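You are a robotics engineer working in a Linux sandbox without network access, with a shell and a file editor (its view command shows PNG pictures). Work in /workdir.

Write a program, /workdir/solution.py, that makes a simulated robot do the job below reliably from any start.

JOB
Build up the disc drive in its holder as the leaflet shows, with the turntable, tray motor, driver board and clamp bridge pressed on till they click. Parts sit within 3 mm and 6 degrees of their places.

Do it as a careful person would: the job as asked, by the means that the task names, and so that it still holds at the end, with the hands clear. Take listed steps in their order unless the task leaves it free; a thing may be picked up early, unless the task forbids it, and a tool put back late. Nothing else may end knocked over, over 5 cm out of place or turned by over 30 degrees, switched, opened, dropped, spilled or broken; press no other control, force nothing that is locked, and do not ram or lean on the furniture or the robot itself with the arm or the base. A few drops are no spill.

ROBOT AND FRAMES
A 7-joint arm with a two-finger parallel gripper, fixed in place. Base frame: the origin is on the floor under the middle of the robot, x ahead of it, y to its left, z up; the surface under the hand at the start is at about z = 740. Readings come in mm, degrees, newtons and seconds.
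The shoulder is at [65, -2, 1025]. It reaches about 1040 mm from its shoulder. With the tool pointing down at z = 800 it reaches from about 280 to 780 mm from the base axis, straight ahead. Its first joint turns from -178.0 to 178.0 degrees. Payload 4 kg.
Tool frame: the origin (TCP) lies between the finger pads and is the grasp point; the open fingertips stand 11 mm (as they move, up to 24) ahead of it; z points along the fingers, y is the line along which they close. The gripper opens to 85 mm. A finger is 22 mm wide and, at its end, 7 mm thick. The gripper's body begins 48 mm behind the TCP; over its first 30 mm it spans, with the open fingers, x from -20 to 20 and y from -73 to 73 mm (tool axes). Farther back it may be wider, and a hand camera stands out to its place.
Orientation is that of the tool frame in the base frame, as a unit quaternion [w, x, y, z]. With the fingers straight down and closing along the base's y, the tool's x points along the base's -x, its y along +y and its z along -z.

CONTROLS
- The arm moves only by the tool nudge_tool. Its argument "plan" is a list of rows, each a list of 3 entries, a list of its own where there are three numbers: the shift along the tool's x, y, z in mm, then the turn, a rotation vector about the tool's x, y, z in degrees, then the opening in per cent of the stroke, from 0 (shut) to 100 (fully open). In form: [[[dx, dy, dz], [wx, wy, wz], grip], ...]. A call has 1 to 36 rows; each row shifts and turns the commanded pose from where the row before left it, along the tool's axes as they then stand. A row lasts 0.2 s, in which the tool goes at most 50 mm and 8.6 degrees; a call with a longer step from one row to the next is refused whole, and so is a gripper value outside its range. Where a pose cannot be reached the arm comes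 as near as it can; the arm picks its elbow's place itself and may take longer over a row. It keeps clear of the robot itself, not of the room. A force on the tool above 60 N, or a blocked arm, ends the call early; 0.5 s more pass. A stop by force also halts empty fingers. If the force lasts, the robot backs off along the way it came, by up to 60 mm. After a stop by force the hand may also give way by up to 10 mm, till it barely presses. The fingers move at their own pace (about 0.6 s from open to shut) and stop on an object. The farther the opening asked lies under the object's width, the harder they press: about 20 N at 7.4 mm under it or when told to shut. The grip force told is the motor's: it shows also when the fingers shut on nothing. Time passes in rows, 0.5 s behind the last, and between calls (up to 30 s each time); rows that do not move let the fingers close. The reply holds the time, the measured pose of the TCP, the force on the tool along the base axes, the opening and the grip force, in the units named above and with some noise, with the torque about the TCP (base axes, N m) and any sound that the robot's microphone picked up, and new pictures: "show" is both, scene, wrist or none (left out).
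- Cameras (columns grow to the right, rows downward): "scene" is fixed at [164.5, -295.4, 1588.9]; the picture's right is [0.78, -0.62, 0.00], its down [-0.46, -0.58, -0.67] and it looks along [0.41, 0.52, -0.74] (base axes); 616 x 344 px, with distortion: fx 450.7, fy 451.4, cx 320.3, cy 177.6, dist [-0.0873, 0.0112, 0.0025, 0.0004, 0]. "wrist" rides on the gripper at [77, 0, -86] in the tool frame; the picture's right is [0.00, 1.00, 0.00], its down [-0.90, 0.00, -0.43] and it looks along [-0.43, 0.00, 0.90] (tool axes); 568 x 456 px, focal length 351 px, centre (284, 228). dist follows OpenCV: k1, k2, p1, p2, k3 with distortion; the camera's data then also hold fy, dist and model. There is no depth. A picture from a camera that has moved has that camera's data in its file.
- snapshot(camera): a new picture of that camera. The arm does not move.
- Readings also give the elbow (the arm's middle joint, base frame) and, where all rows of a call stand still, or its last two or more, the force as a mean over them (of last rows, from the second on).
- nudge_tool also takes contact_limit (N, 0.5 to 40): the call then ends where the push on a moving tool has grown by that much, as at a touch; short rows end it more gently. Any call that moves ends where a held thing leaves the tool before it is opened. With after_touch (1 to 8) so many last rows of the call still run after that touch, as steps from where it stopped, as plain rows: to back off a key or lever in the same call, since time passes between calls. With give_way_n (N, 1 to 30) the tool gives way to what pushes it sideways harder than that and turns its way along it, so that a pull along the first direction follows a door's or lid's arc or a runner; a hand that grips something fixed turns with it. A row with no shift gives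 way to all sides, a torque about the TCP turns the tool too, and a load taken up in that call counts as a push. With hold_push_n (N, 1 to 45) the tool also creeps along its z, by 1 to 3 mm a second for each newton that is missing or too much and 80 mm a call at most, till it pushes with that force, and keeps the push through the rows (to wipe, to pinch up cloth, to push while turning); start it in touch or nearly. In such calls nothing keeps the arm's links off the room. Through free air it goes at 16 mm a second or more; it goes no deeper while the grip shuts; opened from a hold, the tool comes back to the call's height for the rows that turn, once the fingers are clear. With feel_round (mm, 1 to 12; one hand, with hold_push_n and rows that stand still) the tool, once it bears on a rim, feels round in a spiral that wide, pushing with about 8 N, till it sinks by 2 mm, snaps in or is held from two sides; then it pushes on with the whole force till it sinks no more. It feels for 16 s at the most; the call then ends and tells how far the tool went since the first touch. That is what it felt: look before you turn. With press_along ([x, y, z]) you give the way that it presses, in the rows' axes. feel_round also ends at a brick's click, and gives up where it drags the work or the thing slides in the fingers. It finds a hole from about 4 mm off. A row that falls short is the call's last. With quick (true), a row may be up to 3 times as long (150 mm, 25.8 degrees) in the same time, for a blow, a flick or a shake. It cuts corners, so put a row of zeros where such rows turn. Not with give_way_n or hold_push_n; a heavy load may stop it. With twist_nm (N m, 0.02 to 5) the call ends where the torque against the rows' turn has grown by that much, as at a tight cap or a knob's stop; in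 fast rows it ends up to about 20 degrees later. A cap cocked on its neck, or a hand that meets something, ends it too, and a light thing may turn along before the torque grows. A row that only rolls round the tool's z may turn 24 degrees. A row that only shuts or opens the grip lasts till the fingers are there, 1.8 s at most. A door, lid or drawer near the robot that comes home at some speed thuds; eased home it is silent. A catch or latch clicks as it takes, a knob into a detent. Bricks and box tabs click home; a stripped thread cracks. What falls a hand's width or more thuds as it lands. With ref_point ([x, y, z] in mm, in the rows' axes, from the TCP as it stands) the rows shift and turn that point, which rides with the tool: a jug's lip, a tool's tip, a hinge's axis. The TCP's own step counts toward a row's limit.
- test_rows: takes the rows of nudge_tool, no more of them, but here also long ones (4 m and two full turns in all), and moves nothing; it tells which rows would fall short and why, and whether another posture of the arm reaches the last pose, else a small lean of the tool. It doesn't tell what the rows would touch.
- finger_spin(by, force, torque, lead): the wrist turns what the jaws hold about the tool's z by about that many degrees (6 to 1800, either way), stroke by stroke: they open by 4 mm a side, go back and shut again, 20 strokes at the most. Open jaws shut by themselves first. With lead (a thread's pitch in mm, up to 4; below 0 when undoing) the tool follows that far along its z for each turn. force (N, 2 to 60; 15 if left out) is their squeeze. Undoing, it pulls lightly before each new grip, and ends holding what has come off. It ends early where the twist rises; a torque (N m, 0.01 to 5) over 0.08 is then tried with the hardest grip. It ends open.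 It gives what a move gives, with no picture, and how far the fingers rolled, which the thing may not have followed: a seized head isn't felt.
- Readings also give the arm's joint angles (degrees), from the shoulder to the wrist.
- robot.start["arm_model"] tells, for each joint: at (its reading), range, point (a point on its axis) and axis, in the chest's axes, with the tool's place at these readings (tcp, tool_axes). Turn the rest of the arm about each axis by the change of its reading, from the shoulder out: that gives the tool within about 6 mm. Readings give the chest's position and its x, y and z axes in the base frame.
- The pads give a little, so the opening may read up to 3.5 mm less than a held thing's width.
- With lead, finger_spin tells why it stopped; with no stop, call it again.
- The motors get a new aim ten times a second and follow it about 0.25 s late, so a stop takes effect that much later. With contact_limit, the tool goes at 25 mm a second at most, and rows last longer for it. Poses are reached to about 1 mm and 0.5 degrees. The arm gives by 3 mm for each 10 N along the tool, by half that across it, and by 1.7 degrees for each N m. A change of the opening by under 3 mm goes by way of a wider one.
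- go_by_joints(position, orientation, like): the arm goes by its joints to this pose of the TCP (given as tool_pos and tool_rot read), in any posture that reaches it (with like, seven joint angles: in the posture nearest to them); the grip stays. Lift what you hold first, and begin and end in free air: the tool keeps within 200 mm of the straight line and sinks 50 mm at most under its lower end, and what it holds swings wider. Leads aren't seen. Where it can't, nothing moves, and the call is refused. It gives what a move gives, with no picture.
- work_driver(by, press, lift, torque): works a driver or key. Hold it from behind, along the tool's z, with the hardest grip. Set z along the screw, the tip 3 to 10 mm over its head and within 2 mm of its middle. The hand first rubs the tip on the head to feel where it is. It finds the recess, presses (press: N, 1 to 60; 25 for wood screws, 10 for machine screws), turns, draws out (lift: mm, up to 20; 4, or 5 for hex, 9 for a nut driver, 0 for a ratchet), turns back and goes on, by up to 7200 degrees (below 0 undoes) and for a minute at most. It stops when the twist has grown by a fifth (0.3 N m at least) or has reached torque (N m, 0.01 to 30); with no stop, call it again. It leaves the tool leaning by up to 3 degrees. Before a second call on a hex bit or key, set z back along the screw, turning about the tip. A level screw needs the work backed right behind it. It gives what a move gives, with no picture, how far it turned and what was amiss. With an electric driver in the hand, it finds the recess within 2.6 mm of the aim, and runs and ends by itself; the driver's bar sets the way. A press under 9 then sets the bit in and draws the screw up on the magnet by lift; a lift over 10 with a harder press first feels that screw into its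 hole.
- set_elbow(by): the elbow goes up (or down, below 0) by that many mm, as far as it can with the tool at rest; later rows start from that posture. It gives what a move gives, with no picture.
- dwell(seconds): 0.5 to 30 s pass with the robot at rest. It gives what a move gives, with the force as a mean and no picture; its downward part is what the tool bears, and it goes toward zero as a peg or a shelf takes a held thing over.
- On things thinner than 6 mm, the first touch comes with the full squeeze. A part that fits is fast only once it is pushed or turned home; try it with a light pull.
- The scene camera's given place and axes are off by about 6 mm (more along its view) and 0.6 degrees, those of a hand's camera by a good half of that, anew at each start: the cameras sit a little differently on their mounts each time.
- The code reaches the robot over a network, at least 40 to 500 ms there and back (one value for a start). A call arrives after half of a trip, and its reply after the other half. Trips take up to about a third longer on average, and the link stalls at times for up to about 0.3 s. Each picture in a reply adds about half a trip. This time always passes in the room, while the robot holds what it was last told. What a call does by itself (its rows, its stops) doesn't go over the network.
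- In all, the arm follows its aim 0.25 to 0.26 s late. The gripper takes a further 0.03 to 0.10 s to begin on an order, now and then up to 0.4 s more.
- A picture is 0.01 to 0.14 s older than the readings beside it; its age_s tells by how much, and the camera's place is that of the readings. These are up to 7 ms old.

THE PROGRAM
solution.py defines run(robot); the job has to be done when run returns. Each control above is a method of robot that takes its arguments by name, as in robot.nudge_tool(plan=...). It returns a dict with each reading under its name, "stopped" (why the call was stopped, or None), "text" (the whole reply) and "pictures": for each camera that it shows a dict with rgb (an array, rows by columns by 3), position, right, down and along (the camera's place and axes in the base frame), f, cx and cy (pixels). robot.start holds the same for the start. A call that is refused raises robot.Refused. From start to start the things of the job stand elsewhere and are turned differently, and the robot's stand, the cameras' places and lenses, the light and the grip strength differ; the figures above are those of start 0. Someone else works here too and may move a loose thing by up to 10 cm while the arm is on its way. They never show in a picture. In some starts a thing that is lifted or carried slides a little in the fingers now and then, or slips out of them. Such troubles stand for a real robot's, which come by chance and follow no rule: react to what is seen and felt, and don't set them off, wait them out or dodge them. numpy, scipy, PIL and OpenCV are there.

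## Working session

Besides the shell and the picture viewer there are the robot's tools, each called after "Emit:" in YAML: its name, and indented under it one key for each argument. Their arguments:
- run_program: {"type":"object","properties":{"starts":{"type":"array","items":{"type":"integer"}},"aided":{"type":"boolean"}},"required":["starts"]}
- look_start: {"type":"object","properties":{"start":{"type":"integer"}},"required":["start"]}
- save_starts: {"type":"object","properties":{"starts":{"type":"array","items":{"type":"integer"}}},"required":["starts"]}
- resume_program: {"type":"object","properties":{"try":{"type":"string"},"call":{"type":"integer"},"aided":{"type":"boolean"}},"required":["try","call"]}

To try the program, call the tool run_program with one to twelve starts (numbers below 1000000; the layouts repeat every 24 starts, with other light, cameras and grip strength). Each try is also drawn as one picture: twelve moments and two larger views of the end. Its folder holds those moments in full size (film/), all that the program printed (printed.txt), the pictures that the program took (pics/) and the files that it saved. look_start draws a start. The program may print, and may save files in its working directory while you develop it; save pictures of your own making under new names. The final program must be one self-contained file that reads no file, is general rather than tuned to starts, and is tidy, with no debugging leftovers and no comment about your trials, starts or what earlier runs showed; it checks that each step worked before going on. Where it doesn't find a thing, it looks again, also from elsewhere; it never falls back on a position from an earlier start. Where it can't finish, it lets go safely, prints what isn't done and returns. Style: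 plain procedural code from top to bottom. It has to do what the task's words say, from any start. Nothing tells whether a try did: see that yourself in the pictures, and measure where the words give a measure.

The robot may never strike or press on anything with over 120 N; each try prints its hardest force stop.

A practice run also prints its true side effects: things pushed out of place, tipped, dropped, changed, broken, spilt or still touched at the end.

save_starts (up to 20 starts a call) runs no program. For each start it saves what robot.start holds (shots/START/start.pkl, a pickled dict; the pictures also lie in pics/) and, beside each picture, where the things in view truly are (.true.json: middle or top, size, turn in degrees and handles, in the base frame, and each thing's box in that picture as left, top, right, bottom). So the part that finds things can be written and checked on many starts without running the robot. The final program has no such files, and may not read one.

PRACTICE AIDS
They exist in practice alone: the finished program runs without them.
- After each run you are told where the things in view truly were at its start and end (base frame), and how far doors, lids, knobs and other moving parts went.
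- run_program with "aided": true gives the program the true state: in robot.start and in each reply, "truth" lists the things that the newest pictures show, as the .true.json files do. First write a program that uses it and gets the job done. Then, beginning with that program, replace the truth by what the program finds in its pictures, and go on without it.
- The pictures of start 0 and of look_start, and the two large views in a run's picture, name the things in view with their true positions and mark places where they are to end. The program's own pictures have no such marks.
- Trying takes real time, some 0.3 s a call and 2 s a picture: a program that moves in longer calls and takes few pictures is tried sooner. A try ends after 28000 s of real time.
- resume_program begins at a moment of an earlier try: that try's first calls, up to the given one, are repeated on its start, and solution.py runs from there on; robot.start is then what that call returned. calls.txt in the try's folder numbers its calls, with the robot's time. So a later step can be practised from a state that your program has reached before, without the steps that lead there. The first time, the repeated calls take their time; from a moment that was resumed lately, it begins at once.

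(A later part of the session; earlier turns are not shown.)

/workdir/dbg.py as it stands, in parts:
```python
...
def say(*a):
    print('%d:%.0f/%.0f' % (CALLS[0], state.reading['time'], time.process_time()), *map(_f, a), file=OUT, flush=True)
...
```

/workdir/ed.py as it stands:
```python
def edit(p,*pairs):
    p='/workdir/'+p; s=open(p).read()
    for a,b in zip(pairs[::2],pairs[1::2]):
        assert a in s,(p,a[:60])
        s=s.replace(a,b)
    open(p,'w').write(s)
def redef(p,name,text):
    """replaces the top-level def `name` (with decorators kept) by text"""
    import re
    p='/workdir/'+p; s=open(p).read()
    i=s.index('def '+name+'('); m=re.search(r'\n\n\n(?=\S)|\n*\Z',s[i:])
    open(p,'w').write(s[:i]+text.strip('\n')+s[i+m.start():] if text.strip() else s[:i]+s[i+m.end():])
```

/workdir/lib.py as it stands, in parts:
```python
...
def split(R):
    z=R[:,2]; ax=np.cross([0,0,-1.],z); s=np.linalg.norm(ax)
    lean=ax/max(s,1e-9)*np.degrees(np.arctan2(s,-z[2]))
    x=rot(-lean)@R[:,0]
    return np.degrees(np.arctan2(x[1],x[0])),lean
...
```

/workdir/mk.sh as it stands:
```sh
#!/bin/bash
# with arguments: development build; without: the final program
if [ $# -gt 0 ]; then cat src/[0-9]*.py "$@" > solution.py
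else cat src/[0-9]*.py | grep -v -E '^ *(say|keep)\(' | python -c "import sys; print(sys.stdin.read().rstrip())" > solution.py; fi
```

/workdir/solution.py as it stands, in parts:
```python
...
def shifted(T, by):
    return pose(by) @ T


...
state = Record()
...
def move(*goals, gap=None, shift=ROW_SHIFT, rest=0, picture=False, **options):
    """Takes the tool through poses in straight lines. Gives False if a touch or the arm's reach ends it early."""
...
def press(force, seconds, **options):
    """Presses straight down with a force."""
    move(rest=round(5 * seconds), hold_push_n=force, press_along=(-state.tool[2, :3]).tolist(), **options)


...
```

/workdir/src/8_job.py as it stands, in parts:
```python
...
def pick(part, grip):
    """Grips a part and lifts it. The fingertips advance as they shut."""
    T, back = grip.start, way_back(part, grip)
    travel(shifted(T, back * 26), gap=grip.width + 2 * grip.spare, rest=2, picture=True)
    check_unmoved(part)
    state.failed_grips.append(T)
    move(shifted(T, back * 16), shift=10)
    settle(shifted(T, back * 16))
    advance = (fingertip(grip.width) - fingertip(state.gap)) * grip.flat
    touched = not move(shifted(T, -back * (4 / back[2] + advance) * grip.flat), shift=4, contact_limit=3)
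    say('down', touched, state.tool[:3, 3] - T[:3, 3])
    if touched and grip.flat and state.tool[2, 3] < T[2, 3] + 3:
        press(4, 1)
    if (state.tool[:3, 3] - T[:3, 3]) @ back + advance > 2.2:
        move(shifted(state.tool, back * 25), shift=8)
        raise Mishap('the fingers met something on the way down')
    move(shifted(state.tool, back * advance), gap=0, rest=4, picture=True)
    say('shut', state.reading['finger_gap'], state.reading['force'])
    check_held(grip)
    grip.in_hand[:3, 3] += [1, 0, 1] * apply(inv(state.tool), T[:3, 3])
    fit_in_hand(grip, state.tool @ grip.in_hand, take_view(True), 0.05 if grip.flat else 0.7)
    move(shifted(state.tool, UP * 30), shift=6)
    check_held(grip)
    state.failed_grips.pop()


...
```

```bash
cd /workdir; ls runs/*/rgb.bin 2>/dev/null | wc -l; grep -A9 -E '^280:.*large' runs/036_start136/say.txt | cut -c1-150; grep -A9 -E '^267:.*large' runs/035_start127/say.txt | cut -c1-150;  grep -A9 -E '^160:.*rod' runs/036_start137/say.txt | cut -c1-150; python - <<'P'
import glob,re,numpy as np
z=[]
for f in glob.glob('runs/03[1-6]_*/say.txt'):
    for l in open(f):
        if ' down False' in l: z.append([float(x) for x in re.findall(r'-?\d+\.?\d*',l.split('False')[1])])
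z=np.array(z); print(len(z),np.percentile(z,[0.5,5,50,95,99.5],axis=0).round(2))
P
```

```text
2
280:823/246 large gear 0.70 [820.32   9.49 745.91] tilt 0.00 cost 1.21 True 13.60 6 0 (-0.00 [-0. -8.  0.]) (10.04 [ 1.45 -7.84  0.  ])
282:829/246 before grip 0.47
287:836/247 down False [-0.79  1.01  0.75]
288:837/247    >> stopped in row 3: the held thing left the tool; the commanded pose is now the measured one
288:837/247 shut 0.00 [-0.7, -0.2, 0.0]
288:837/247 MISHAP the large gear is not between the fingers
294:849/248 large gear 0.74 [827.98  27.86 745.91] tilt 0.00 cost 2.04 True 13.60 6 0 (-0.00 [ -0. -16.   0.]) (20.03 [  5.54 -14.99   0.  ])
295:853/249 before grip 0.55
300:860/249 down False [-0.16 -0.56  0.58]
301:862/249 shut 14.10 [0.4, -0.5, -0.1]
267:746/281 large gear 0.87 [409.9  311.97 745.91] tilt 0.00 cost 0.40 True 13.60 6 0 (40.00 [ 0. -0.  0.]) (10.01 [ 0.02  0.04 -0.  ])
269:751/281 before grip 0.57
271:753/281 down False [-0.1  -0.07  1.64]
272:755/281 shut 0.00 [0.8, 0.7, 5.1]
272:755/281 MISHAP the large gear is not between the fingers
279:767/284 large gear 0.91 [409.4  312.6  745.91] tilt 0.00 cost 0.45 True 13.60 6 0 (10.01 [ 0. -0.  0.]) (10.01 [ 0.02  0.04 -0.  ])
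281:773/284 before grip 0.57
286:779/284 down False [-0.69  0.6  -0.46]
287:780/284 shut 13.60 [0.0, 0.2, 0.6]
287:780/284 in hand 13.60 0.56 [ 0.22 -0.25 -0.  ]
160:459/116 guide rod 0.41 [ 606.07 -101.23  741.9 ] tilt 0.00 cost 1.98 True 4 6 0 (-85.00 [ 7.97  0.7  -0.  ]) (-0.01 [ 0.    8.01 -0.  ])
161:479/116 before grip 0.38
166:486/116 down True [-0.78  0.09 -0.62]
168:490/116 shut 3.90 [-0.8, 1.0, 3.3]
168:490/116 in hand 3.90 0.46 [-0.    0.12  0.  ]
169:492/116 MISHAP the guide rod is not between the fingers
170:493/116    >> stopped in row 2: the held thing left the tool; the commanded pose is now the measured one
176:506/131 guide rod 0.39 [ 604.32 -101.17  741.9 ] tilt 0.00 cost 2.27 True 4 6 0 (94.00 [ 7.98  0.56 -0.  ]) (-0.01 [-0.   -7.99  0.  ])
177:526/131 before grip 0.31
182:534/131 down True [ 0.37  0.82 -0.52]
559 [[-1.82 -1.69 -2.88]
 [-1.15 -1.13 -1.2 ]
 [-0.12  0.01 -0.03]
 [ 1.11  1.13  1.1 ]
 [ 1.73  1.91  1.8 ]]
```

```bash
cd /workdir && cat > e1.py <<'P'
from ed import *
edit('src/8_job.py','''    if touched and grip.flat and state.tool[2, 3] < T[2, 3] + 3:
        press(4, 1)
''','''    if touched and grip.flat and state.tool[2, 3] < T[2, 3] + 3:
        press(4, 1)
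    elif not touched and not grip.flat and state.tool[2, 3] > T[2, 3] + 0.7:
        move(shifted(state.tool, back * (T[2, 3] - state.tool[2, 3])), contact_limit=3)
''')
P
python e1.py; sh mk.sh && python -m py_compile solution.py && awk 'length>120' solution.py | wc -l && wc -l solution.py && grep -n -E 'say|keep\(|open\(|pickle|truth|start [0-9]' solution.py; python - <<'P'
import ast,collections
src=open('/workdir/solution.py').read(); t=ast.parse(src)
loads=collections.Counter(n.id for n in ast.walk(t) if isinstance(n,ast.Name) and isinstance(n.ctx,ast.Load))
for n in t.body:
    if isinstance(n,(ast.FunctionDef,ast.ClassDef)) and not loads[n.name]: print('unused',n.name)
    if isinstance(n,ast.Assign):
        for m in ast.walk(n.targets[0]):
            if isinstance(m,ast.Name) and not loads[m.id]: print('unused',m.id)
    if isinstance(n,ast.FunctionDef):
        l={m.id for m in ast.walk(n) if isinstance(m,ast.Name) and isinstance(m.ctx,ast.Load)}
        s={m.id for m in ast.walk(n) if isinstance(m,ast.Name) and isinstance(m.ctx,ast.Store)}|{a.arg for a in n.args.args}
        if s-l-{'_'}: print(n.name,s-l-{'_'})
P
sed -n '40,190p' solution.py
```

```text
0
1965 solution.py
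1854:    """Looks at the part just let go from two sides, and says whether it lies in its seat."""
unused run
    T[:3, :3], T[:3, 3] = R, p
    return T


def apply(T, points):
    return np.asarray(points, float) @ T[:3, :3].T + T[:3, 3]


def shifted(T, by):
    return pose(by) @ T


def unit(v):
    return v / np.maximum(norm(v, axis=-1, keepdims=True), 1e-9)


def wrap(angle):
    return (angle + 180) % 360 - 180


def heading(v):
    return np.degrees(np.arctan2(v[1], v[0]))


def angle_between(a, b):
    return np.degrees(np.arccos(np.clip(unit(a) @ unit(b), -1, 1)))


def turn_onto(a, b):
    """The smallest rotation vector that takes direction a to direction b."""
    return unit(np.cross(a, b)) * angle_between(a, b)


def is_near(A, B, distance, angle):
    """Whether two poses lie within a distance and an angle of each other."""
    return norm(A[:3, 3] - B[:3, 3]) < distance and np.sum(A[:3, :3] * B[:3, :3]) > 1 + 2 * np.cos(np.radians(angle))


UP = np.array([0.0, 0.0, 1.0])
DOWNWARD = rot(x=180)


# ---------------------------------------------------------------- models of boxes and cylinders

def box(x, y, size_x, size_y, z0, z1, colour=None):
    return Record(form='box', low=np.array([x - size_x / 2, y - size_y / 2, z0]),
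                  high=np.array([x + size_x / 2, y + size_y / 2, z1]), colour=colour)


def cylinder(x, y, radius, z0, z1, colour=None, top_radius=None):
    bounds = box(x, y, *[2 * (top_radius or radius)] * 2, z0, z1)
    return Record(form='cylinder', x=x, y=y, z0=z0, z1=z1, r0=radius, r1=top_radius or radius, colour=colour,
                  low=bounds.low, high=bounds.high)


def disc(x, y, radius, z, colour=None):
    """A round hole or mark in a level face."""
    return cylinder(x, y, radius, z - 0.02, z + 0.02, colour)


def patch(x, y, size_x, size_y, z, colour=None):
    """A square hole or mark in a level face."""
    return box(x, y, size_x, size_y, z - 0.02, z + 0.02, colour)


def make_model(shapes, step):
    """Points along the shapes' edges, `step` apart, and the shapes as arrays for ray casting."""
    points, tangents, flanks = [], [], []
    boxes = [s for s in shapes if s.form == 'box']
    cylinders = [s for s in shapes if s.form == 'cylinder']
    for s in boxes:
        size = s.high - s.low
        for axis in np.flatnonzero(size > 0.1):
            n = max(1, round(size[axis] / step))
            along = np.outer((np.arange(n) + 0.5) / n, np.eye(3)[axis])
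            for corner in np.ndindex(2, 2, 2):
                if corner[axis] == 0 and (corner[2] or size[2] > 0.1):
                    points.append(s.low + (along + corner) * size)
                    tangents.append(np.tile(np.eye(3)[axis], (n, 1)))
    for s in cylinders:
        height = s.z1 - s.z0
        for z, r in [(s.z1, s.r1), (s.z0, s.r0)][:2 if height > 0.1 else 1]:
            a = np.linspace(0, 2 * np.pi, max(8, round(2 * np.pi * r / step)), endpoint=False)
            points.append(np.c_[s.x + r * np.cos(a), s.y + r * np.sin(a), z + 0 * a])
            tangents.append(np.c_[-np.sin(a), np.cos(a), 0 * a])
        n = round(height / step)
        for t in (np.arange(n) + 0.5) / max(n, 1):
            flanks.append((s.x, s.y, s.z0 + t * height, s.r0 + t * (s.r1 - s.r0), (s.r1 - s.r0) / height))
    points = np.vstack(points)
    low, high = points.min(0), points.max(0)
    lows, highs = np.float32([(s.low, s.high) for s in boxes + cylinders]).transpose(1, 2, 0)[..., None]
    return Record(points=points, tangents=np.vstack(tangents), flanks=np.reshape(flanks, (-1, 5)),
                  lows=lows, highs=highs, round=slice(len(boxes), None),
                  colours=[s.colour for s in boxes + cylinders], middle=(low + high) / 2,
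                  corners=low + np.array(list(np.ndindex(2, 2, 2))) * (high - low))


def cast(model, origins, directions, shrink=0.0):
    """For each ray and shape: how far along the ray the shape begins (inf if it is missed)."""
    o = np.float32(origins).reshape(-1, 3).T
    d = np.float32(np.where(abs(directions) < 1e-7, 1e-7, directions)).reshape(-1, 3).T
    low, high = model.lows + np.float32(shrink), model.highs - np.float32(shrink)
    enter, leave = np.float32(0), np.where((low < high).all(0), np.float32(np.inf), np.float32(-1))
    for axis in range(3):
        a, b = (low[axis] - o[axis]) / d[axis], (high[axis] - o[axis]) / d[axis]
        enter, leave = np.maximum(enter, np.minimum(a, b)), np.minimum(leave, np.maximum(a, b))
    low, high = low[:, model.round], high[:, model.round]
    x, y = (low[:2] + high[:2]) / 2 - o[:2, None]
    square = d[0] ** 2 + d[1] ** 2
    nearest = (x * d[0] + y * d[1]) / square
    half = np.sqrt(np.maximum((high[0] - low[0]) ** 2 / 4 - (x * d[1] - y * d[0]) ** 2 / square, 0) / square)
    enter[model.round] = np.maximum(enter[model.round], nearest - half)
    leave[model.round] = np.minimum(leave[model.round], nearest + half)
    return np.where(enter < leave, enter, np.inf).T


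def may_hide(thing, points, eye):
    """Whether a thing's bounding box comes between some of the points and an eye."""
    back, corners = inv(thing.T), thing.kind.model.corners
    points, eye = apply(back, points), apply(back, eye)
    a, b = (corners[[0, -1], None] - points) / (eye - points + 1e-9)
    return (np.maximum(np.minimum(a, b).max(1), 0) < np.maximum(a, b).min(1)).any()


def blocked(model, points, eye, shrink=0.12):
    """Which points the model hides from an eye (all in the model's frame)."""
    return (cast(model, points, eye - points, shrink) < 1).any(1)


def outline(model, eye):
    """The model's edge points and tangents, with its cylinders' contours as seen from an eye."""
    centre, radius, slope = model.flanks[:, :3], model.flanks[:, 3:4], model.flanks[:, 4:]
    to_eye = eye - centre
    cosine = (radius + slope * to_eye[:, 2:])[:, 0] / np.maximum(np.hypot(to_eye[:, 0], to_eye[:, 1]), 1e-6)
    real = abs(cosine) < 0.97
    points, tangents = [model.points], [model.tangents]
    for side in (1, -1):
        a = np.arctan2(to_eye[:, 1], to_eye[:, 0]) + side * np.arccos(np.clip(cosine, -1, 1))
        outward = np.c_[np.cos(a), np.sin(a), 0 * a]
        points.append((centre + outward * radius)[real])
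        tangents.append((outward * slope + UP)[real])
    return np.vstack(points), np.vstack(tangents)


# ---------------------------------------------------------------- the things of the job
# Each thing's z points up and its y away from the drive's gear end, as it sits in the drive.

SIDES = (-1, 1)


def pin(x, y, radius, z0, z1):
```

Emit:
run_program:
  starts: [20,21,22,23,144,145,146,147]

```text
start 20: the program ran to its end; ended at 1256 s after 463 calls; force stops 0; side effects: none; picture: runs/037_start20/film.png
truly, at the start (base frame, mm): orange damper middle [412.0, 350.0, 745.0], turned -63.0 degrees; orange damper middle [430.0, 67.0, 745.0], turned 138.0 degrees; blue damper middle [460.0, 286.0, 745.0], turned 6.0 degrees; blue damper middle [726.0, 190.0, 747.0], turned 89.0 degrees; motor deck middle [540.0, 588.0, 767.0], turned 66.0 degrees; guide rod middle [518.0, 95.0, 750.0], turned 11.0 degrees; guide rod middle [745.0, 123.0, 742.0], turned -55.0 degrees; laser sled middle [351.0, 105.0, 748.0], turned -22.0 degrees; large gear middle [652.0, 129.0, 754.0], turned -117.0 degrees; double gear middle [554.0, 5.0, 749.0], turned -16.0 degrees; disc clamper middle [398.0, 293.0, 749.0], turned 172.0 degrees; turntable middle [624.0, 3.0, 746.0], turned 39.0 degrees; tray motor middle [667.0, 56.0, 757.0], turned -16.0 degrees; driver board middle [680.0, 88.0, 762.0], turned -90.0 degrees; clamp bridge middle [677.0, 543.0, 762.0], turned -97.0 degrees; drive frame middle [570.0, 350.0, 770.0], turned -90.0 degrees
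truly, at the end (base frame, mm): orange damper middle [550.0, 388.0, 753.0], turned -17.0 degrees; orange damper middle [550.0, 312.0, 753.0], turned 108.0 degrees; motor deck middle [608.0, 349.0, 770.0], turned -90.0 degrees; guide rod middle [627.0, 366.0, 774.0], turned 90.0 degrees; guide rod middle [534.0, 348.0, 751.0], turned 112.0 degrees; laser sled middle [351.0, 105.0, 748.0], turned -22.0 degrees; large gear middle [652.0, 129.0, 754.0], turned -117.0 degrees; double gear middle [554.0, 5.0, 749.0], turned -16.0 degrees; disc clamper middle [398.0, 293.0, 749.0], turned 172.0 degrees; turntable middle [624.0, 3.0, 746.0], turned 39.0 degrees; tray motor middle [667.0, 56.0, 757.0], turned -16.0 degrees; driver board middle [680.0, 88.0, 762.0], turned -90.0 degrees; drive frame middle [570.0, 350.0, 770.0], turned -90.0 degrees; parts board middle [595.0, 145.0, 751.0], turned -90.0 degrees; parts board middle [613.0, 551.0, 749.0], turned -97.0 degrees; disc drive leaflet middle [876.0, 372.0, 873.0], turned -89.0 degrees
Trying again: a move ended early (stopped in row 17: the held thing left the tool; the commanded pose is now the measured one)
Trying again: the guide rod is no longer where it was seen
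Trying again: the guide rod is no longer where it was seen
Trying again: the guide rod is no longer where it was seen
Trying again: the guide rod would not go in
Trying again: a move ended early (stopped in row 18: the held thing left the tool; the commanded pose is now the measured one)
Trying again: the guide rod is no longer where it was seen
Trying again: the guide rod is not between the fingers
Trying again: the guide rod is no longer where it was seen
Trying again: the guide rod is no longer where it was seen
Trying again: the fingers met something on the way down
Trying again: the guide rod is not between the fingers
Stopped, because the guide rod could not be put in. Not built in: guide rod, laser sled, turntable, large gear, tray motor, double gear, driver board, clamp bridge, disc clamper.

start 21: the program ran to its end; ended at 1164 s after 510 calls; force stops 0; side effects: none; picture: runs/037_start21/film.png
truly, at the start (base frame, mm): orange damper middle [496.0, 77.0, 745.0], turned -28.0 degrees; orange damper middle [807.0, -12.0, 745.0], turned -122.0 degrees; blue damper middle [490.0, 9.0, 745.0], turned 114.0 degrees; blue damper middle [440.0, 197.0, 745.0], turned -174.0 degrees; motor deck middle [444.0, 468.0, 767.0], turned -38.0 degrees; guide rod middle [518.0, 161.0, 748.0], turned 144.0 degrees; guide rod middle [560.0, 211.0, 742.0], turned -82.0 degrees; laser sled middle [864.0, 6.0, 748.0], turned 63.0 degrees; large gear middle [433.0, 5.0, 746.0], turned 62.0 degrees; double gear middle [774.0, 364.0, 749.0], turned -133.0 degrees; disc clamper middle [715.0, 77.0, 757.0], turned -95.0 degrees; turntable middle [403.0, 125.0, 746.0], turned 34.0 degrees; tray motor middle [649.0, -44.0, 750.0], turned -100.0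 degrees; driver board middle [730.0, 38.0, 762.0], turned -90.0 degrees; clamp bridge middle [592.0, 466.0, 762.0], turned -96.0 degrees; red plug middle [525.0, -106.0, 746.0], turned 90.0 degrees
truly, at the end (base frame, mm): motor deck middle [644.0, 301.0, 768.0], turned -90.0 degrees; guide rod middle [664.0, 318.0, 767.0], turned 90.0 degrees; guide rod middle [664.0, 283.0, 767.0], turned -92.0 degrees; laser sled middle [663.0, 300.0, 771.0], turned -90.0 degrees; large gear middle [561.0, 270.0, 754.0], turned 103.0 degrees; double gear middle [562.0, 298.0, 757.0], turned 134.0 degrees; disc clamper middle [615.0, 300.0, 795.0], turned -143.0 degrees; tray motor middle [561.0, 320.0, 758.0], turned 50.0 degrees; driver board middle [561.0, 345.0, 762.0], turned -90.0 degrees; clamp bridge middle [615.0, 300.0, 792.0], turned -90.0 degrees; drive frame middle [619.0, 300.0, 770.0], turned -90.0 degrees; parts board middle [645.0, 95.0, 751.0], turned -90.0 degrees; parts board middle [528.0, 473.0, 749.0], turned -96.0 degrees; disc drive leaflet middle [921.0, 272.0, 873.0], turned -90.0 degrees; orange plug middle [648.0, -90.0, 746.0], turned 90.0 degrees; white plug middle [566.0, -92.0, 746.0], turned 90.0 degrees
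Trying again: a move ended early (stopped in row 15: the held thing left the tool; the commanded pose is now the measured one)
Trying again: the laser sled is not seen in its seat
Trying again: the laser sled is not between the fingers
The drive is built up.

start 22: the program ran to its end; ended at 800 s after 375 calls; force stops 0; side effects: none; picture: runs/037_start22/film.png
truly, at the start (base frame, mm): orange damper middle [692.0, 217.0, 745.0], turned 23.0 degrees; orange damper middle [546.0, 23.0, 753.0], turned 93.0 degrees; blue damper middle [694.0, 114.0, 745.0], turned 105.0 degrees; blue damper middle [713.0, 55.0, 745.0], turned -75.0 degrees; motor deck middle [502.0, 386.0, 767.0], turned -89.0 degrees; guide rod middle [441.0, -52.0, 742.0], turned 120.0 degrees; laser sled middle [581.0, -55.0, 755.0], turned -114.0 degrees; large gear middle [761.0, -108.0, 746.0], turned -160.0 degrees; double gear middle [777.0, -192.0, 749.0], turned -47.0 degrees; turntable middle [368.0, -10.0, 746.0], turned -29.0 degrees; tray motor middle [634.0, -43.0, 757.0], turned 106.0 degrees; driver board middle [680.0, -112.0, 762.0], turned -90.0 degrees; clamp bridge middle [629.0, 392.0, 762.0], turned -79.0 degrees; red plug middle [475.0, -256.0, 746.0], turned 90.0 degrees; white plug middle [516.0, -242.0, 746.0], turned 90.0 degrees; green plug middle [557.0, -252.0, 746.0], turned 90.0 degrees
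truly, at the end (base frame, mm): motor deck middle [594.0, 151.0, 768.0], turned -90.0 degrees; guide rod middle [614.0, 134.0, 767.0], turned -90.0 degrees; guide rod middle [614.0, 168.0, 767.0], turned 90.0 degrees; laser sled middle [615.0, 151.0, 771.0], turned -90.0 degrees; large gear middle [512.0, 121.0, 754.0], turned -140.0 degrees; double gear middle [512.0, 148.0, 757.0], turned 94.0 degrees; disc clamper middle [566.0, 150.0, 795.0], turned 156.0 degrees; tray motor middle [512.0, 170.0, 758.0], turned -163.0 degrees; driver board middle [512.0, 195.0, 762.0], turned -89.0 degrees; clamp bridge middle [566.0, 150.0, 792.0], turned -90.0 degrees; drive frame middle [570.0, 150.0, 770.0], turned -90.0 degrees; parts board middle [595.0, -55.0, 751.0], turned -90.0 degrees; disc drive leaflet middle [855.0, 168.0, 873.0], turned -86.0 degrees; parts board middle [565.0, 380.0, 749.0], turned -79.0 degrees; orange plug middle [598.0, -240.0, 746.0], turned 90.0 degrees; white plug middle [516.0, -242.0, 746.0], turned 90.0 degrees
Trying again: the fingers met something on the way down
Trying again: the guide rod is not between the fingers
The drive is built up.

start 23: the program ran to its end; ended at 780 s after 368 calls; force stops 0; side effects: none; picture: runs/037_start23/film.png
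truly, at the start (base frame, mm): orange damper middle [428.0, 158.0, 745.0], turned -11.0 degrees; orange damper middle [647.0, 143.0, 753.0], turned 126.0 degrees; blue damper middle [587.0, 34.0, 753.0], turned -152.0 degrees; blue damper middle [726.0, -100.0, 745.0], turned 73.0 degrees; motor deck middle [491.0, 416.0, 766.0], turned -123.0 degrees; guide rod middle [678.0, -92.0, 742.0], turned -13.0 degrees; guide rod middle [590.0, 348.0, 749.0], turned -135.0 degrees; laser sled middle [640.0, 58.0, 755.0], turned -114.0 degrees; large gear middle [437.0, 295.0, 746.0], turned -13.0 degrees; double gear middle [427.0, 36.0, 749.0], turned 86.0 degrees; disc clamper middle [510.0, -2.0, 757.0], turned 147.0 degrees; turntable middle [366.0, 188.0, 746.0], turned 142.0 degrees; tray motor middle [559.0, -81.0, 750.0], turned 4.0 degrees; driver board middle [686.0, -9.0, 762.0], turned -96.0 degrees; clamp bridge middle [660.0, 435.0, 762.0], turned -90.0 degrees; drive frame middle [570.0, 250.0, 770.0], turned -90.0 degrees
truly, at the end (base frame, mm): motor deck middle [594.0, 249.0, 768.0], turned -90.0 degrees; guide rod middle [614.0, 267.0, 767.0], turned -90.0 degrees; guide rod middle [614.0, 232.0, 767.0], turned 90.0 degrees; laser sled middle [614.0, 249.0, 771.0], turned -90.0 degrees; large gear middle [512.0, 220.0, 754.0], turned -33.0 degrees; double gear middle [512.0, 247.0, 757.0], turned -144.0 degrees; disc clamper middle [567.0, 250.0, 795.0], turned 147.0 degrees; tray motor middle [512.0, 269.0, 758.0], turned 104.0 degrees; driver board middle [512.0, 295.0, 762.0], turned -90.0 degrees; clamp bridge middle [566.0, 250.0, 792.0], turned -90.0 degrees; drive frame middle [570.0, 250.0, 770.0], turned -90.0 degrees; parts board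 middle [608.0, 58.0, 751.0], turned -96.0 degrees; parts board middle [595.0, 435.0, 749.0], turned -90.0 degrees; disc drive leaflet middle [878.0, 355.0, 873.0], turned -91.0 degrees; orange plug middle [598.0, -140.0, 746.0], turned 90.0 degrees; white plug middle [516.0, -142.0, 746.0], turned 90.0 degrees
Trying again: the guide rod is not between the fingers
The drive is built up.

start 144: the program ran to its end; ended at 750 s after 370 calls; force stops 0; side effects: none; picture: runs/037_start144/film.png
truly, at the start (base frame, mm): orange damper middle [366.0, 367.0, 745.0], turned -132.0 degrees; orange damper middle [753.0, 100.0, 745.0], turned 79.0 degrees; blue damper middle [428.0, 175.0, 745.0], turned 175.0 degrees; blue damper middle [403.0, 135.0, 745.0], turned 7.0 degrees; motor deck middle [568.0, 535.0, 765.0], turned 90.0 degrees; guide rod middle [442.0, 372.0, 742.0], turned -25.0 degrees; guide rod middle [682.0, 85.0, 750.0], turned -68.0 degrees; laser sled middle [603.0, 204.0, 751.0], turned -169.0 degrees; large gear middle [766.0, 5.0, 746.0], turned -49.0 degrees; double gear middle [518.0, 95.0, 757.0], turned 18.0 degrees; disc clamper middle [535.0, 185.0, 757.0], turned 103.0 degrees; turntable middle [737.0, 305.0, 746.0], turned 114.0 degrees; tray motor middle [464.0, 15.0, 753.0], turned 93.0 degrees; driver board middle [680.0, 38.0, 762.0], turned -90.0 degrees; clamp bridge middle [678.0, 492.0, 762.0], turned -90.0 degrees; drive frame middle [570.0, 300.0, 770.0], turned -90.0 degrees
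truly, at the end (base frame, mm): motor deck middle [594.0, 300.0, 768.0], turned -90.0 degrees; guide rod middle [614.0, 317.0, 767.0], turned -90.0 degrees; guide rod middle [614.0, 283.0, 767.0], turned -90.0 degrees; laser sled middle [614.0, 300.0, 771.0], turned -90.0 degrees; large gear middle [512.0, 271.0, 754.0], turned -9.0 degrees; double gear middle [512.0, 297.0, 757.0], turned 38.0 degrees; disc clamper middle [566.0, 300.0, 795.0], turned 83.0 degrees; tray motor middle [512.0, 320.0, 758.0], turned -174.0 degrees; driver board middle [512.0, 345.0, 762.0], turned -90.0 degrees; clamp bridge middle [566.0, 300.0, 792.0], turned -90.0 degrees; drive frame middle [570.0, 300.0, 770.0], turned -90.0 degrees; parts board middle [595.0, 95.0, 751.0], turned -90.0 degrees; parts board middle [613.0, 492.0, 749.0], turned -90.0 degrees; disc drive leaflet middle [884.0, 314.0, 873.0], turned -88.0 degrees; orange plug middle [598.0, -90.0, 746.0], turned 90.0 degrees; white plug middle [516.0, -92.0, 746.0], turned 90.0 degrees
Trying again: the orange damper is no longer where it was seen
The drive is built up.

start 145: the program ran to its end; ended at 830 s after 391 calls; force stops 0; side effects: none; picture: runs/037_start145/film.png
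truly, at the start (base frame, mm): orange damper middle [430.0, 167.0, 745.0], turned -74.0 degrees; orange damper middle [884.0, -4.0, 745.0], turned -45.0 degrees; blue damper middle [591.0, 54.0, 753.0], turned 55.0 degrees; blue damper middle [536.0, 178.0, 745.0], turned -94.0 degrees; motor deck middle [557.0, 495.0, 767.0], turned 105.0 degrees; guide rod middle [703.0, -33.0, 742.0], turned 136.0 degrees; guide rod middle [654.0, 126.0, 750.0], turned 98.0 degrees; laser sled middle [875.0, 57.0, 748.0], turned 82.0 degrees; large gear middle [503.0, 335.0, 746.0], turned -100.0 degrees; double gear middle [482.0, -46.0, 749.0], turned 53.0 degrees; disc clamper middle [637.0, -34.0, 749.0], turned -63.0 degrees; turntable middle [484.0, 179.0, 746.0], turned -26.0 degrees; tray motor middle [757.0, 101.0, 757.0], turned -90.0 degrees; driver board middle [780.0, 38.0, 762.0], turned -90.0 degrees; clamp bridge middle [667.0, 476.0, 762.0], turned -118.0 degrees; red plug middle [575.0, -106.0, 746.0], turned 90.0 degrees
truly, at the end (base frame, mm): motor deck middle [694.0, 300.0, 768.0], turned -90.0 degrees; guide rod middle [714.0, 317.0, 767.0], turned 90.0 degrees; guide rod middle [715.0, 283.0, 767.0], turned 90.0 degrees; laser sled middle [714.0, 300.0, 771.0], turned -90.0 degrees; large gear middle [612.0, 270.0, 754.0], turned -91.0 degrees; double gear middle [612.0, 297.0, 757.0], turned 153.0 degrees; disc clamper middle [666.0, 300.0, 795.0], turned -63.0 degrees; tray motor middle [612.0, 320.0, 758.0], turned 50.0 degrees; driver board middle [612.0, 345.0, 762.0], turned -90.0 degrees; clamp bridge middle [666.0, 300.0, 792.0], turned -90.0 degrees; drive frame middle [670.0, 300.0, 770.0], turned -90.0 degrees; parts board middle [695.0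, 96.0, 751.0], turned -90.0 degrees; parts board middle [610.0, 507.0, 749.0], turned -118.0 degrees; disc drive leaflet middle [972.0, 344.0, 873.0], turned -95.0 degrees
Trying again: a move ended early (stopped in row 7: the held thing left the tool; the commanded pose is now the measured one)
The drive is built up.

start 146: the program ran to its end; ended at 792 s after 360 calls; force stops 0; side effects: none; picture: runs/037_start146/film.png
truly, at the start (base frame, mm): orange damper middle [653.0, -40.0, 753.0], turned -48.0 degrees; orange damper middle [711.0, -192.0, 745.0], turned -39.0 degrees; blue damper middle [421.0, 61.0, 745.0], turned -159.0 degrees; blue damper middle [593.0, 6.0, 753.0], turned -164.0 degrees; motor deck middle [481.0, 402.0, 761.0], turned 118.0 degrees; guide rod middle [541.0, -174.0, 747.0], turned -12.0 degrees; guide rod middle [564.0, -78.0, 750.0], turned 99.0 degrees; laser sled middle [741.0, 157.0, 748.0], turned 108.0 degrees; large gear middle [434.0, 133.0, 746.0], turned 4.0 degrees; double gear middle [418.0, -101.0, 749.0], turned 97.0 degrees; disc clamper middle [438.0, -22.0, 749.0], turned -59.0 degrees; turntable middle [528.0, 52.0, 746.0], turned -95.0 degrees; tray motor middle [627.0, 25.0, 757.0], turned -176.0 degrees; driver board middle [708.0, -116.0, 762.0], turned -88.0 degrees; clamp bridge middle [609.0, 397.0, 762.0], turned -64.0 degrees; red plug middle [475.0, -256.0, 746.0], turned 90.0 degrees
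truly, at the end (base frame, mm): motor deck middle [594.0, 150.0, 768.0], turned -90.0 degrees; guide rod middle [614.0, 133.0, 767.0], turned -90.0 degrees; guide rod middle [614.0, 167.0, 767.0], turned 90.0 degrees; laser sled middle [614.0, 150.0, 771.0], turned -89.0 degrees; large gear middle [512.0, 120.0, 754.0], turned -6.0 degrees; double gear middle [512.0, 147.0, 757.0], turned -163.0 degrees; disc clamper middle [567.0, 150.0, 795.0], turned -56.0 degrees; turntable middle [566.0, 150.0, 777.0], turned -174.0 degrees; tray motor middle [512.0, 169.0, 758.0], turned -86.0 degrees; driver board middle [512.0, 195.0, 762.0], turned -90.0 degrees; clamp bridge middle [566.0, 150.0, 792.0], turned -90.0 degrees; drive frame middle [570.0, 150.0, 770.0], turned -90.0 degrees; parts board middle [621.0, -62.0, 751.0], turned -88.0 degrees; parts board middle [550.0, 369.0, 749.0], turned -64.0 degrees; disc drive leaflet middle [887.0, 164.0, 873.0], turned -91.0 degrees; orange plug middle [598.0, -240.0, 746.0], turned 90.0 degrees
Trying again: the fingers met something on the way down
The drive is built up.

start 147: the program ran to its end; ended at 834 s after 403 calls; force stops 0; side effects: none; picture: runs/037_start147/film.png
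truly, at the start (base frame, mm): orange damper middle [426.0, 177.0, 745.0], turned -114.0 degrees; orange damper middle [451.0, -105.0, 745.0], turned 96.0 degrees; blue damper middle [789.0, -30.0, 745.0], turned 104.0 degrees; blue damper middle [644.0, 52.0, 753.0], turned -61.0 degrees; motor deck middle [385.0, 425.0, 759.0], turned -173.0 degrees; guide rod middle [737.0, 171.0, 742.0], turned -112.0 degrees; guide rod middle [440.0, 43.0, 742.0], turned 135.0 degrees; laser sled middle [619.0, -125.0, 752.0], turned 178.0 degrees; large gear middle [372.0, -11.0, 746.0], turned 32.0 degrees; double gear middle [395.0, 272.0, 749.0], turned -176.0 degrees; disc clamper middle [743.0, 225.0, 749.0], turned -135.0 degrees; turntable middle [689.0, -99.0, 746.0], turned 148.0 degrees; driver board middle [680.0, -12.0, 762.0], turned -90.0 degrees; clamp bridge middle [583.0, 466.0, 762.0], turned -88.0 degrees; red plug middle [475.0, -156.0, 746.0], turned 90.0 degrees; white plug middle [516.0, -142.0, 746.0], turned 90.0 degrees
truly, at the end (base frame, mm): motor deck middle [594.0, 251.0, 768.0], turned -90.0 degrees; guide rod middle [614.0, 268.0, 767.0], turned -90.0 degrees; guide rod middle [615.0, 234.0, 767.0], turned 90.0 degrees; laser sled middle [614.0, 251.0, 771.0], turned -90.0 degrees; large gear middle [512.0, 220.0, 754.0], turned 72.0 degrees; double gear middle [512.0, 247.0, 757.0], turned -117.0 degrees; disc clamper middle [566.0, 250.0, 795.0], turned -164.0 degrees; tray motor middle [512.0, 270.0, 758.0], turned -24.0 degrees; driver board middle [512.0, 295.0, 762.0], turned -89.0 degrees; clamp bridge middle [566.0, 250.0, 792.0], turned -90.0 degrees; drive frame middle [570.0, 250.0, 770.0], turned -90.0 degrees; parts board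 middle [595.0, 45.0, 751.0], turned -90.0 degrees; parts board middle [518.0, 464.0, 749.0], turned -88.0 degrees; disc drive leaflet middle [886.0, 262.0, 873.0], turned -90.0 degrees; orange plug middle [595.0, -140.0, 746.0], turned 100.0 degrees; white plug middle [516.0, -142.0, 746.0], turned 90.0 degrees
Trying again: the orange damper is no longer where it was seen
Trying again: the fingers met something on the way down
The drive is built up.
```

View /workdir/runs/037_start20/film.png

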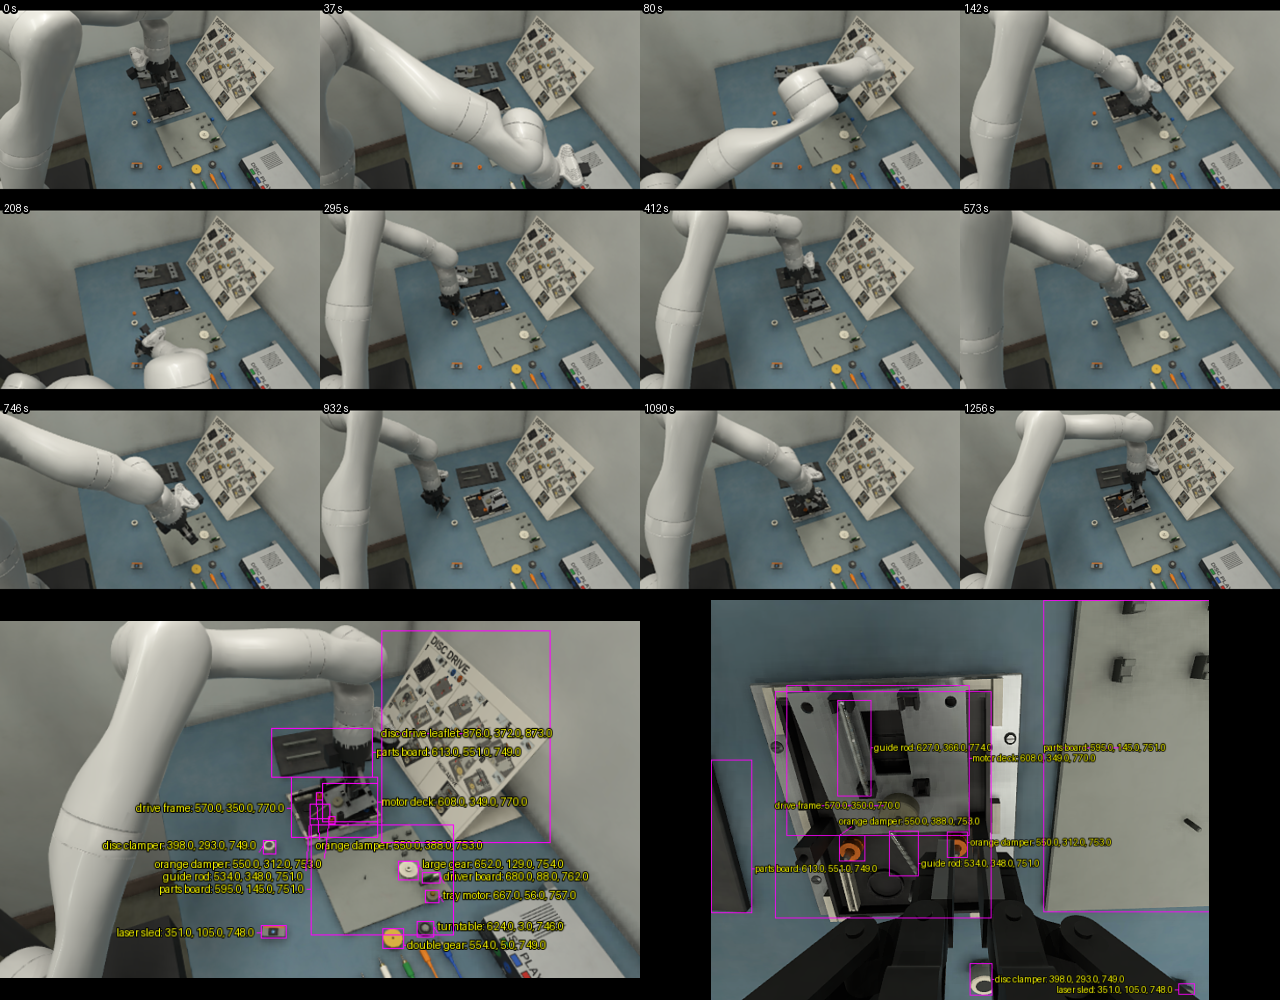

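```bash
cd /workdir; cp solution.py old/final_037.py; ls runs/037_start20/pics | grep -c png; ls runs/037_start20/pics | head -4; grep -n -i -E 'stop|left the' runs/037_start20/calls.txt | cut -c1-160 | head -40; sed -n '150,153p' runs/037_start20/calls.txt | cut -c1-250; cat runs/037_start20/pics/$(ls runs/037_start20/pics | grep json | tail -1) | head -c 700
```

```text
273
000_scene.json
000_scene.png
000_wrist.json
000_wrist.png
150 384.5 s nudge_tool
151 386.4 s nudge_tool
152 388.6 s nudge_tool
153 390.7 s nudge_tool
{"position": [670.6, 304.9, 930.3], "right": [-0.0377, -0.9992, 0.0098], "down": [-0.9054, 0.0383, 0.4229], "along": [-0.4231, 0.007, -0.9061], "f": 350.9, "cx": 284.0, "cy": 228.0, "age_s": 0.026}
```

```bash
cd /workdir && ls && cat runs/037_start20/printed.txt && ls runs/037_start20
```

```text
__pycache__
cat.py
dbg.py
dev.py
drops.txt
dv.py
e1.py
ed.py
eng.py
lib.py
m_big.py
m_big2.py
m_frame.py
m_parts.py
mk.sh
old
only.txt
pics
resume.txt
runs
shots
sm.sh
sm2.sh
solution.py
src
start0
t1.py
t10.py
t11.py
t12.py
t13.py
t14.py
t15.py
t16.py
t17.py
t18.py
t19.py
t2.py
t20.py
t21.py
t22.py
t23.py
t24.py
t25.py
t26.py
t27.py
t28.py
t29.py
t3.py
t30.py
t31.py
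t32.py
t33.py
t34.py
t35.py
t36.py
t37.py
t38.py
t39.py
t4.py
t40.py
t41.py
t42.py
t43.py
t44.py
t45.py
t46.py
t47.py
t48.py
t49.py
t5.py
t50.py
t51.py
t52.py
t53.py
t54.py
t55.py
t56.py
t57.py
t6.py
t7.py
t8.py
t9.py
tl.py
v
x1.py
x2.py
x3.py
x4.py
x5.py
x6.py
x7.py
Trying again: a move ended early (stopped in row 17: the held thing left the tool; the commanded pose is now the measured one)
Trying again: the guide rod is no longer where it was seen
Trying again: the guide rod is no longer where it was seen
Trying again: the guide rod is no longer where it was seen
Trying again: the guide rod would not go in
Trying again: a move ended early (stopped in row 18: the held thing left the tool; the commanded pose is now the measured one)
Trying again: the guide rod is no longer where it was seen
Trying again: the guide rod is not between the fingers
Trying again: the guide rod is no longer where it was seen
Trying again: the guide rod is no longer where it was seen
Trying again: the fingers met something on the way down
Trying again: the guide rod is not between the fingers
Stopped, because the guide rod could not be put in. Not built in: guide rod, laser sled, turntable, large gear, tray motor, double gear, driver board, clamp bridge, disc clamper.
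calls.txt
film
film.png
pics
printed.txt
solution.py
```

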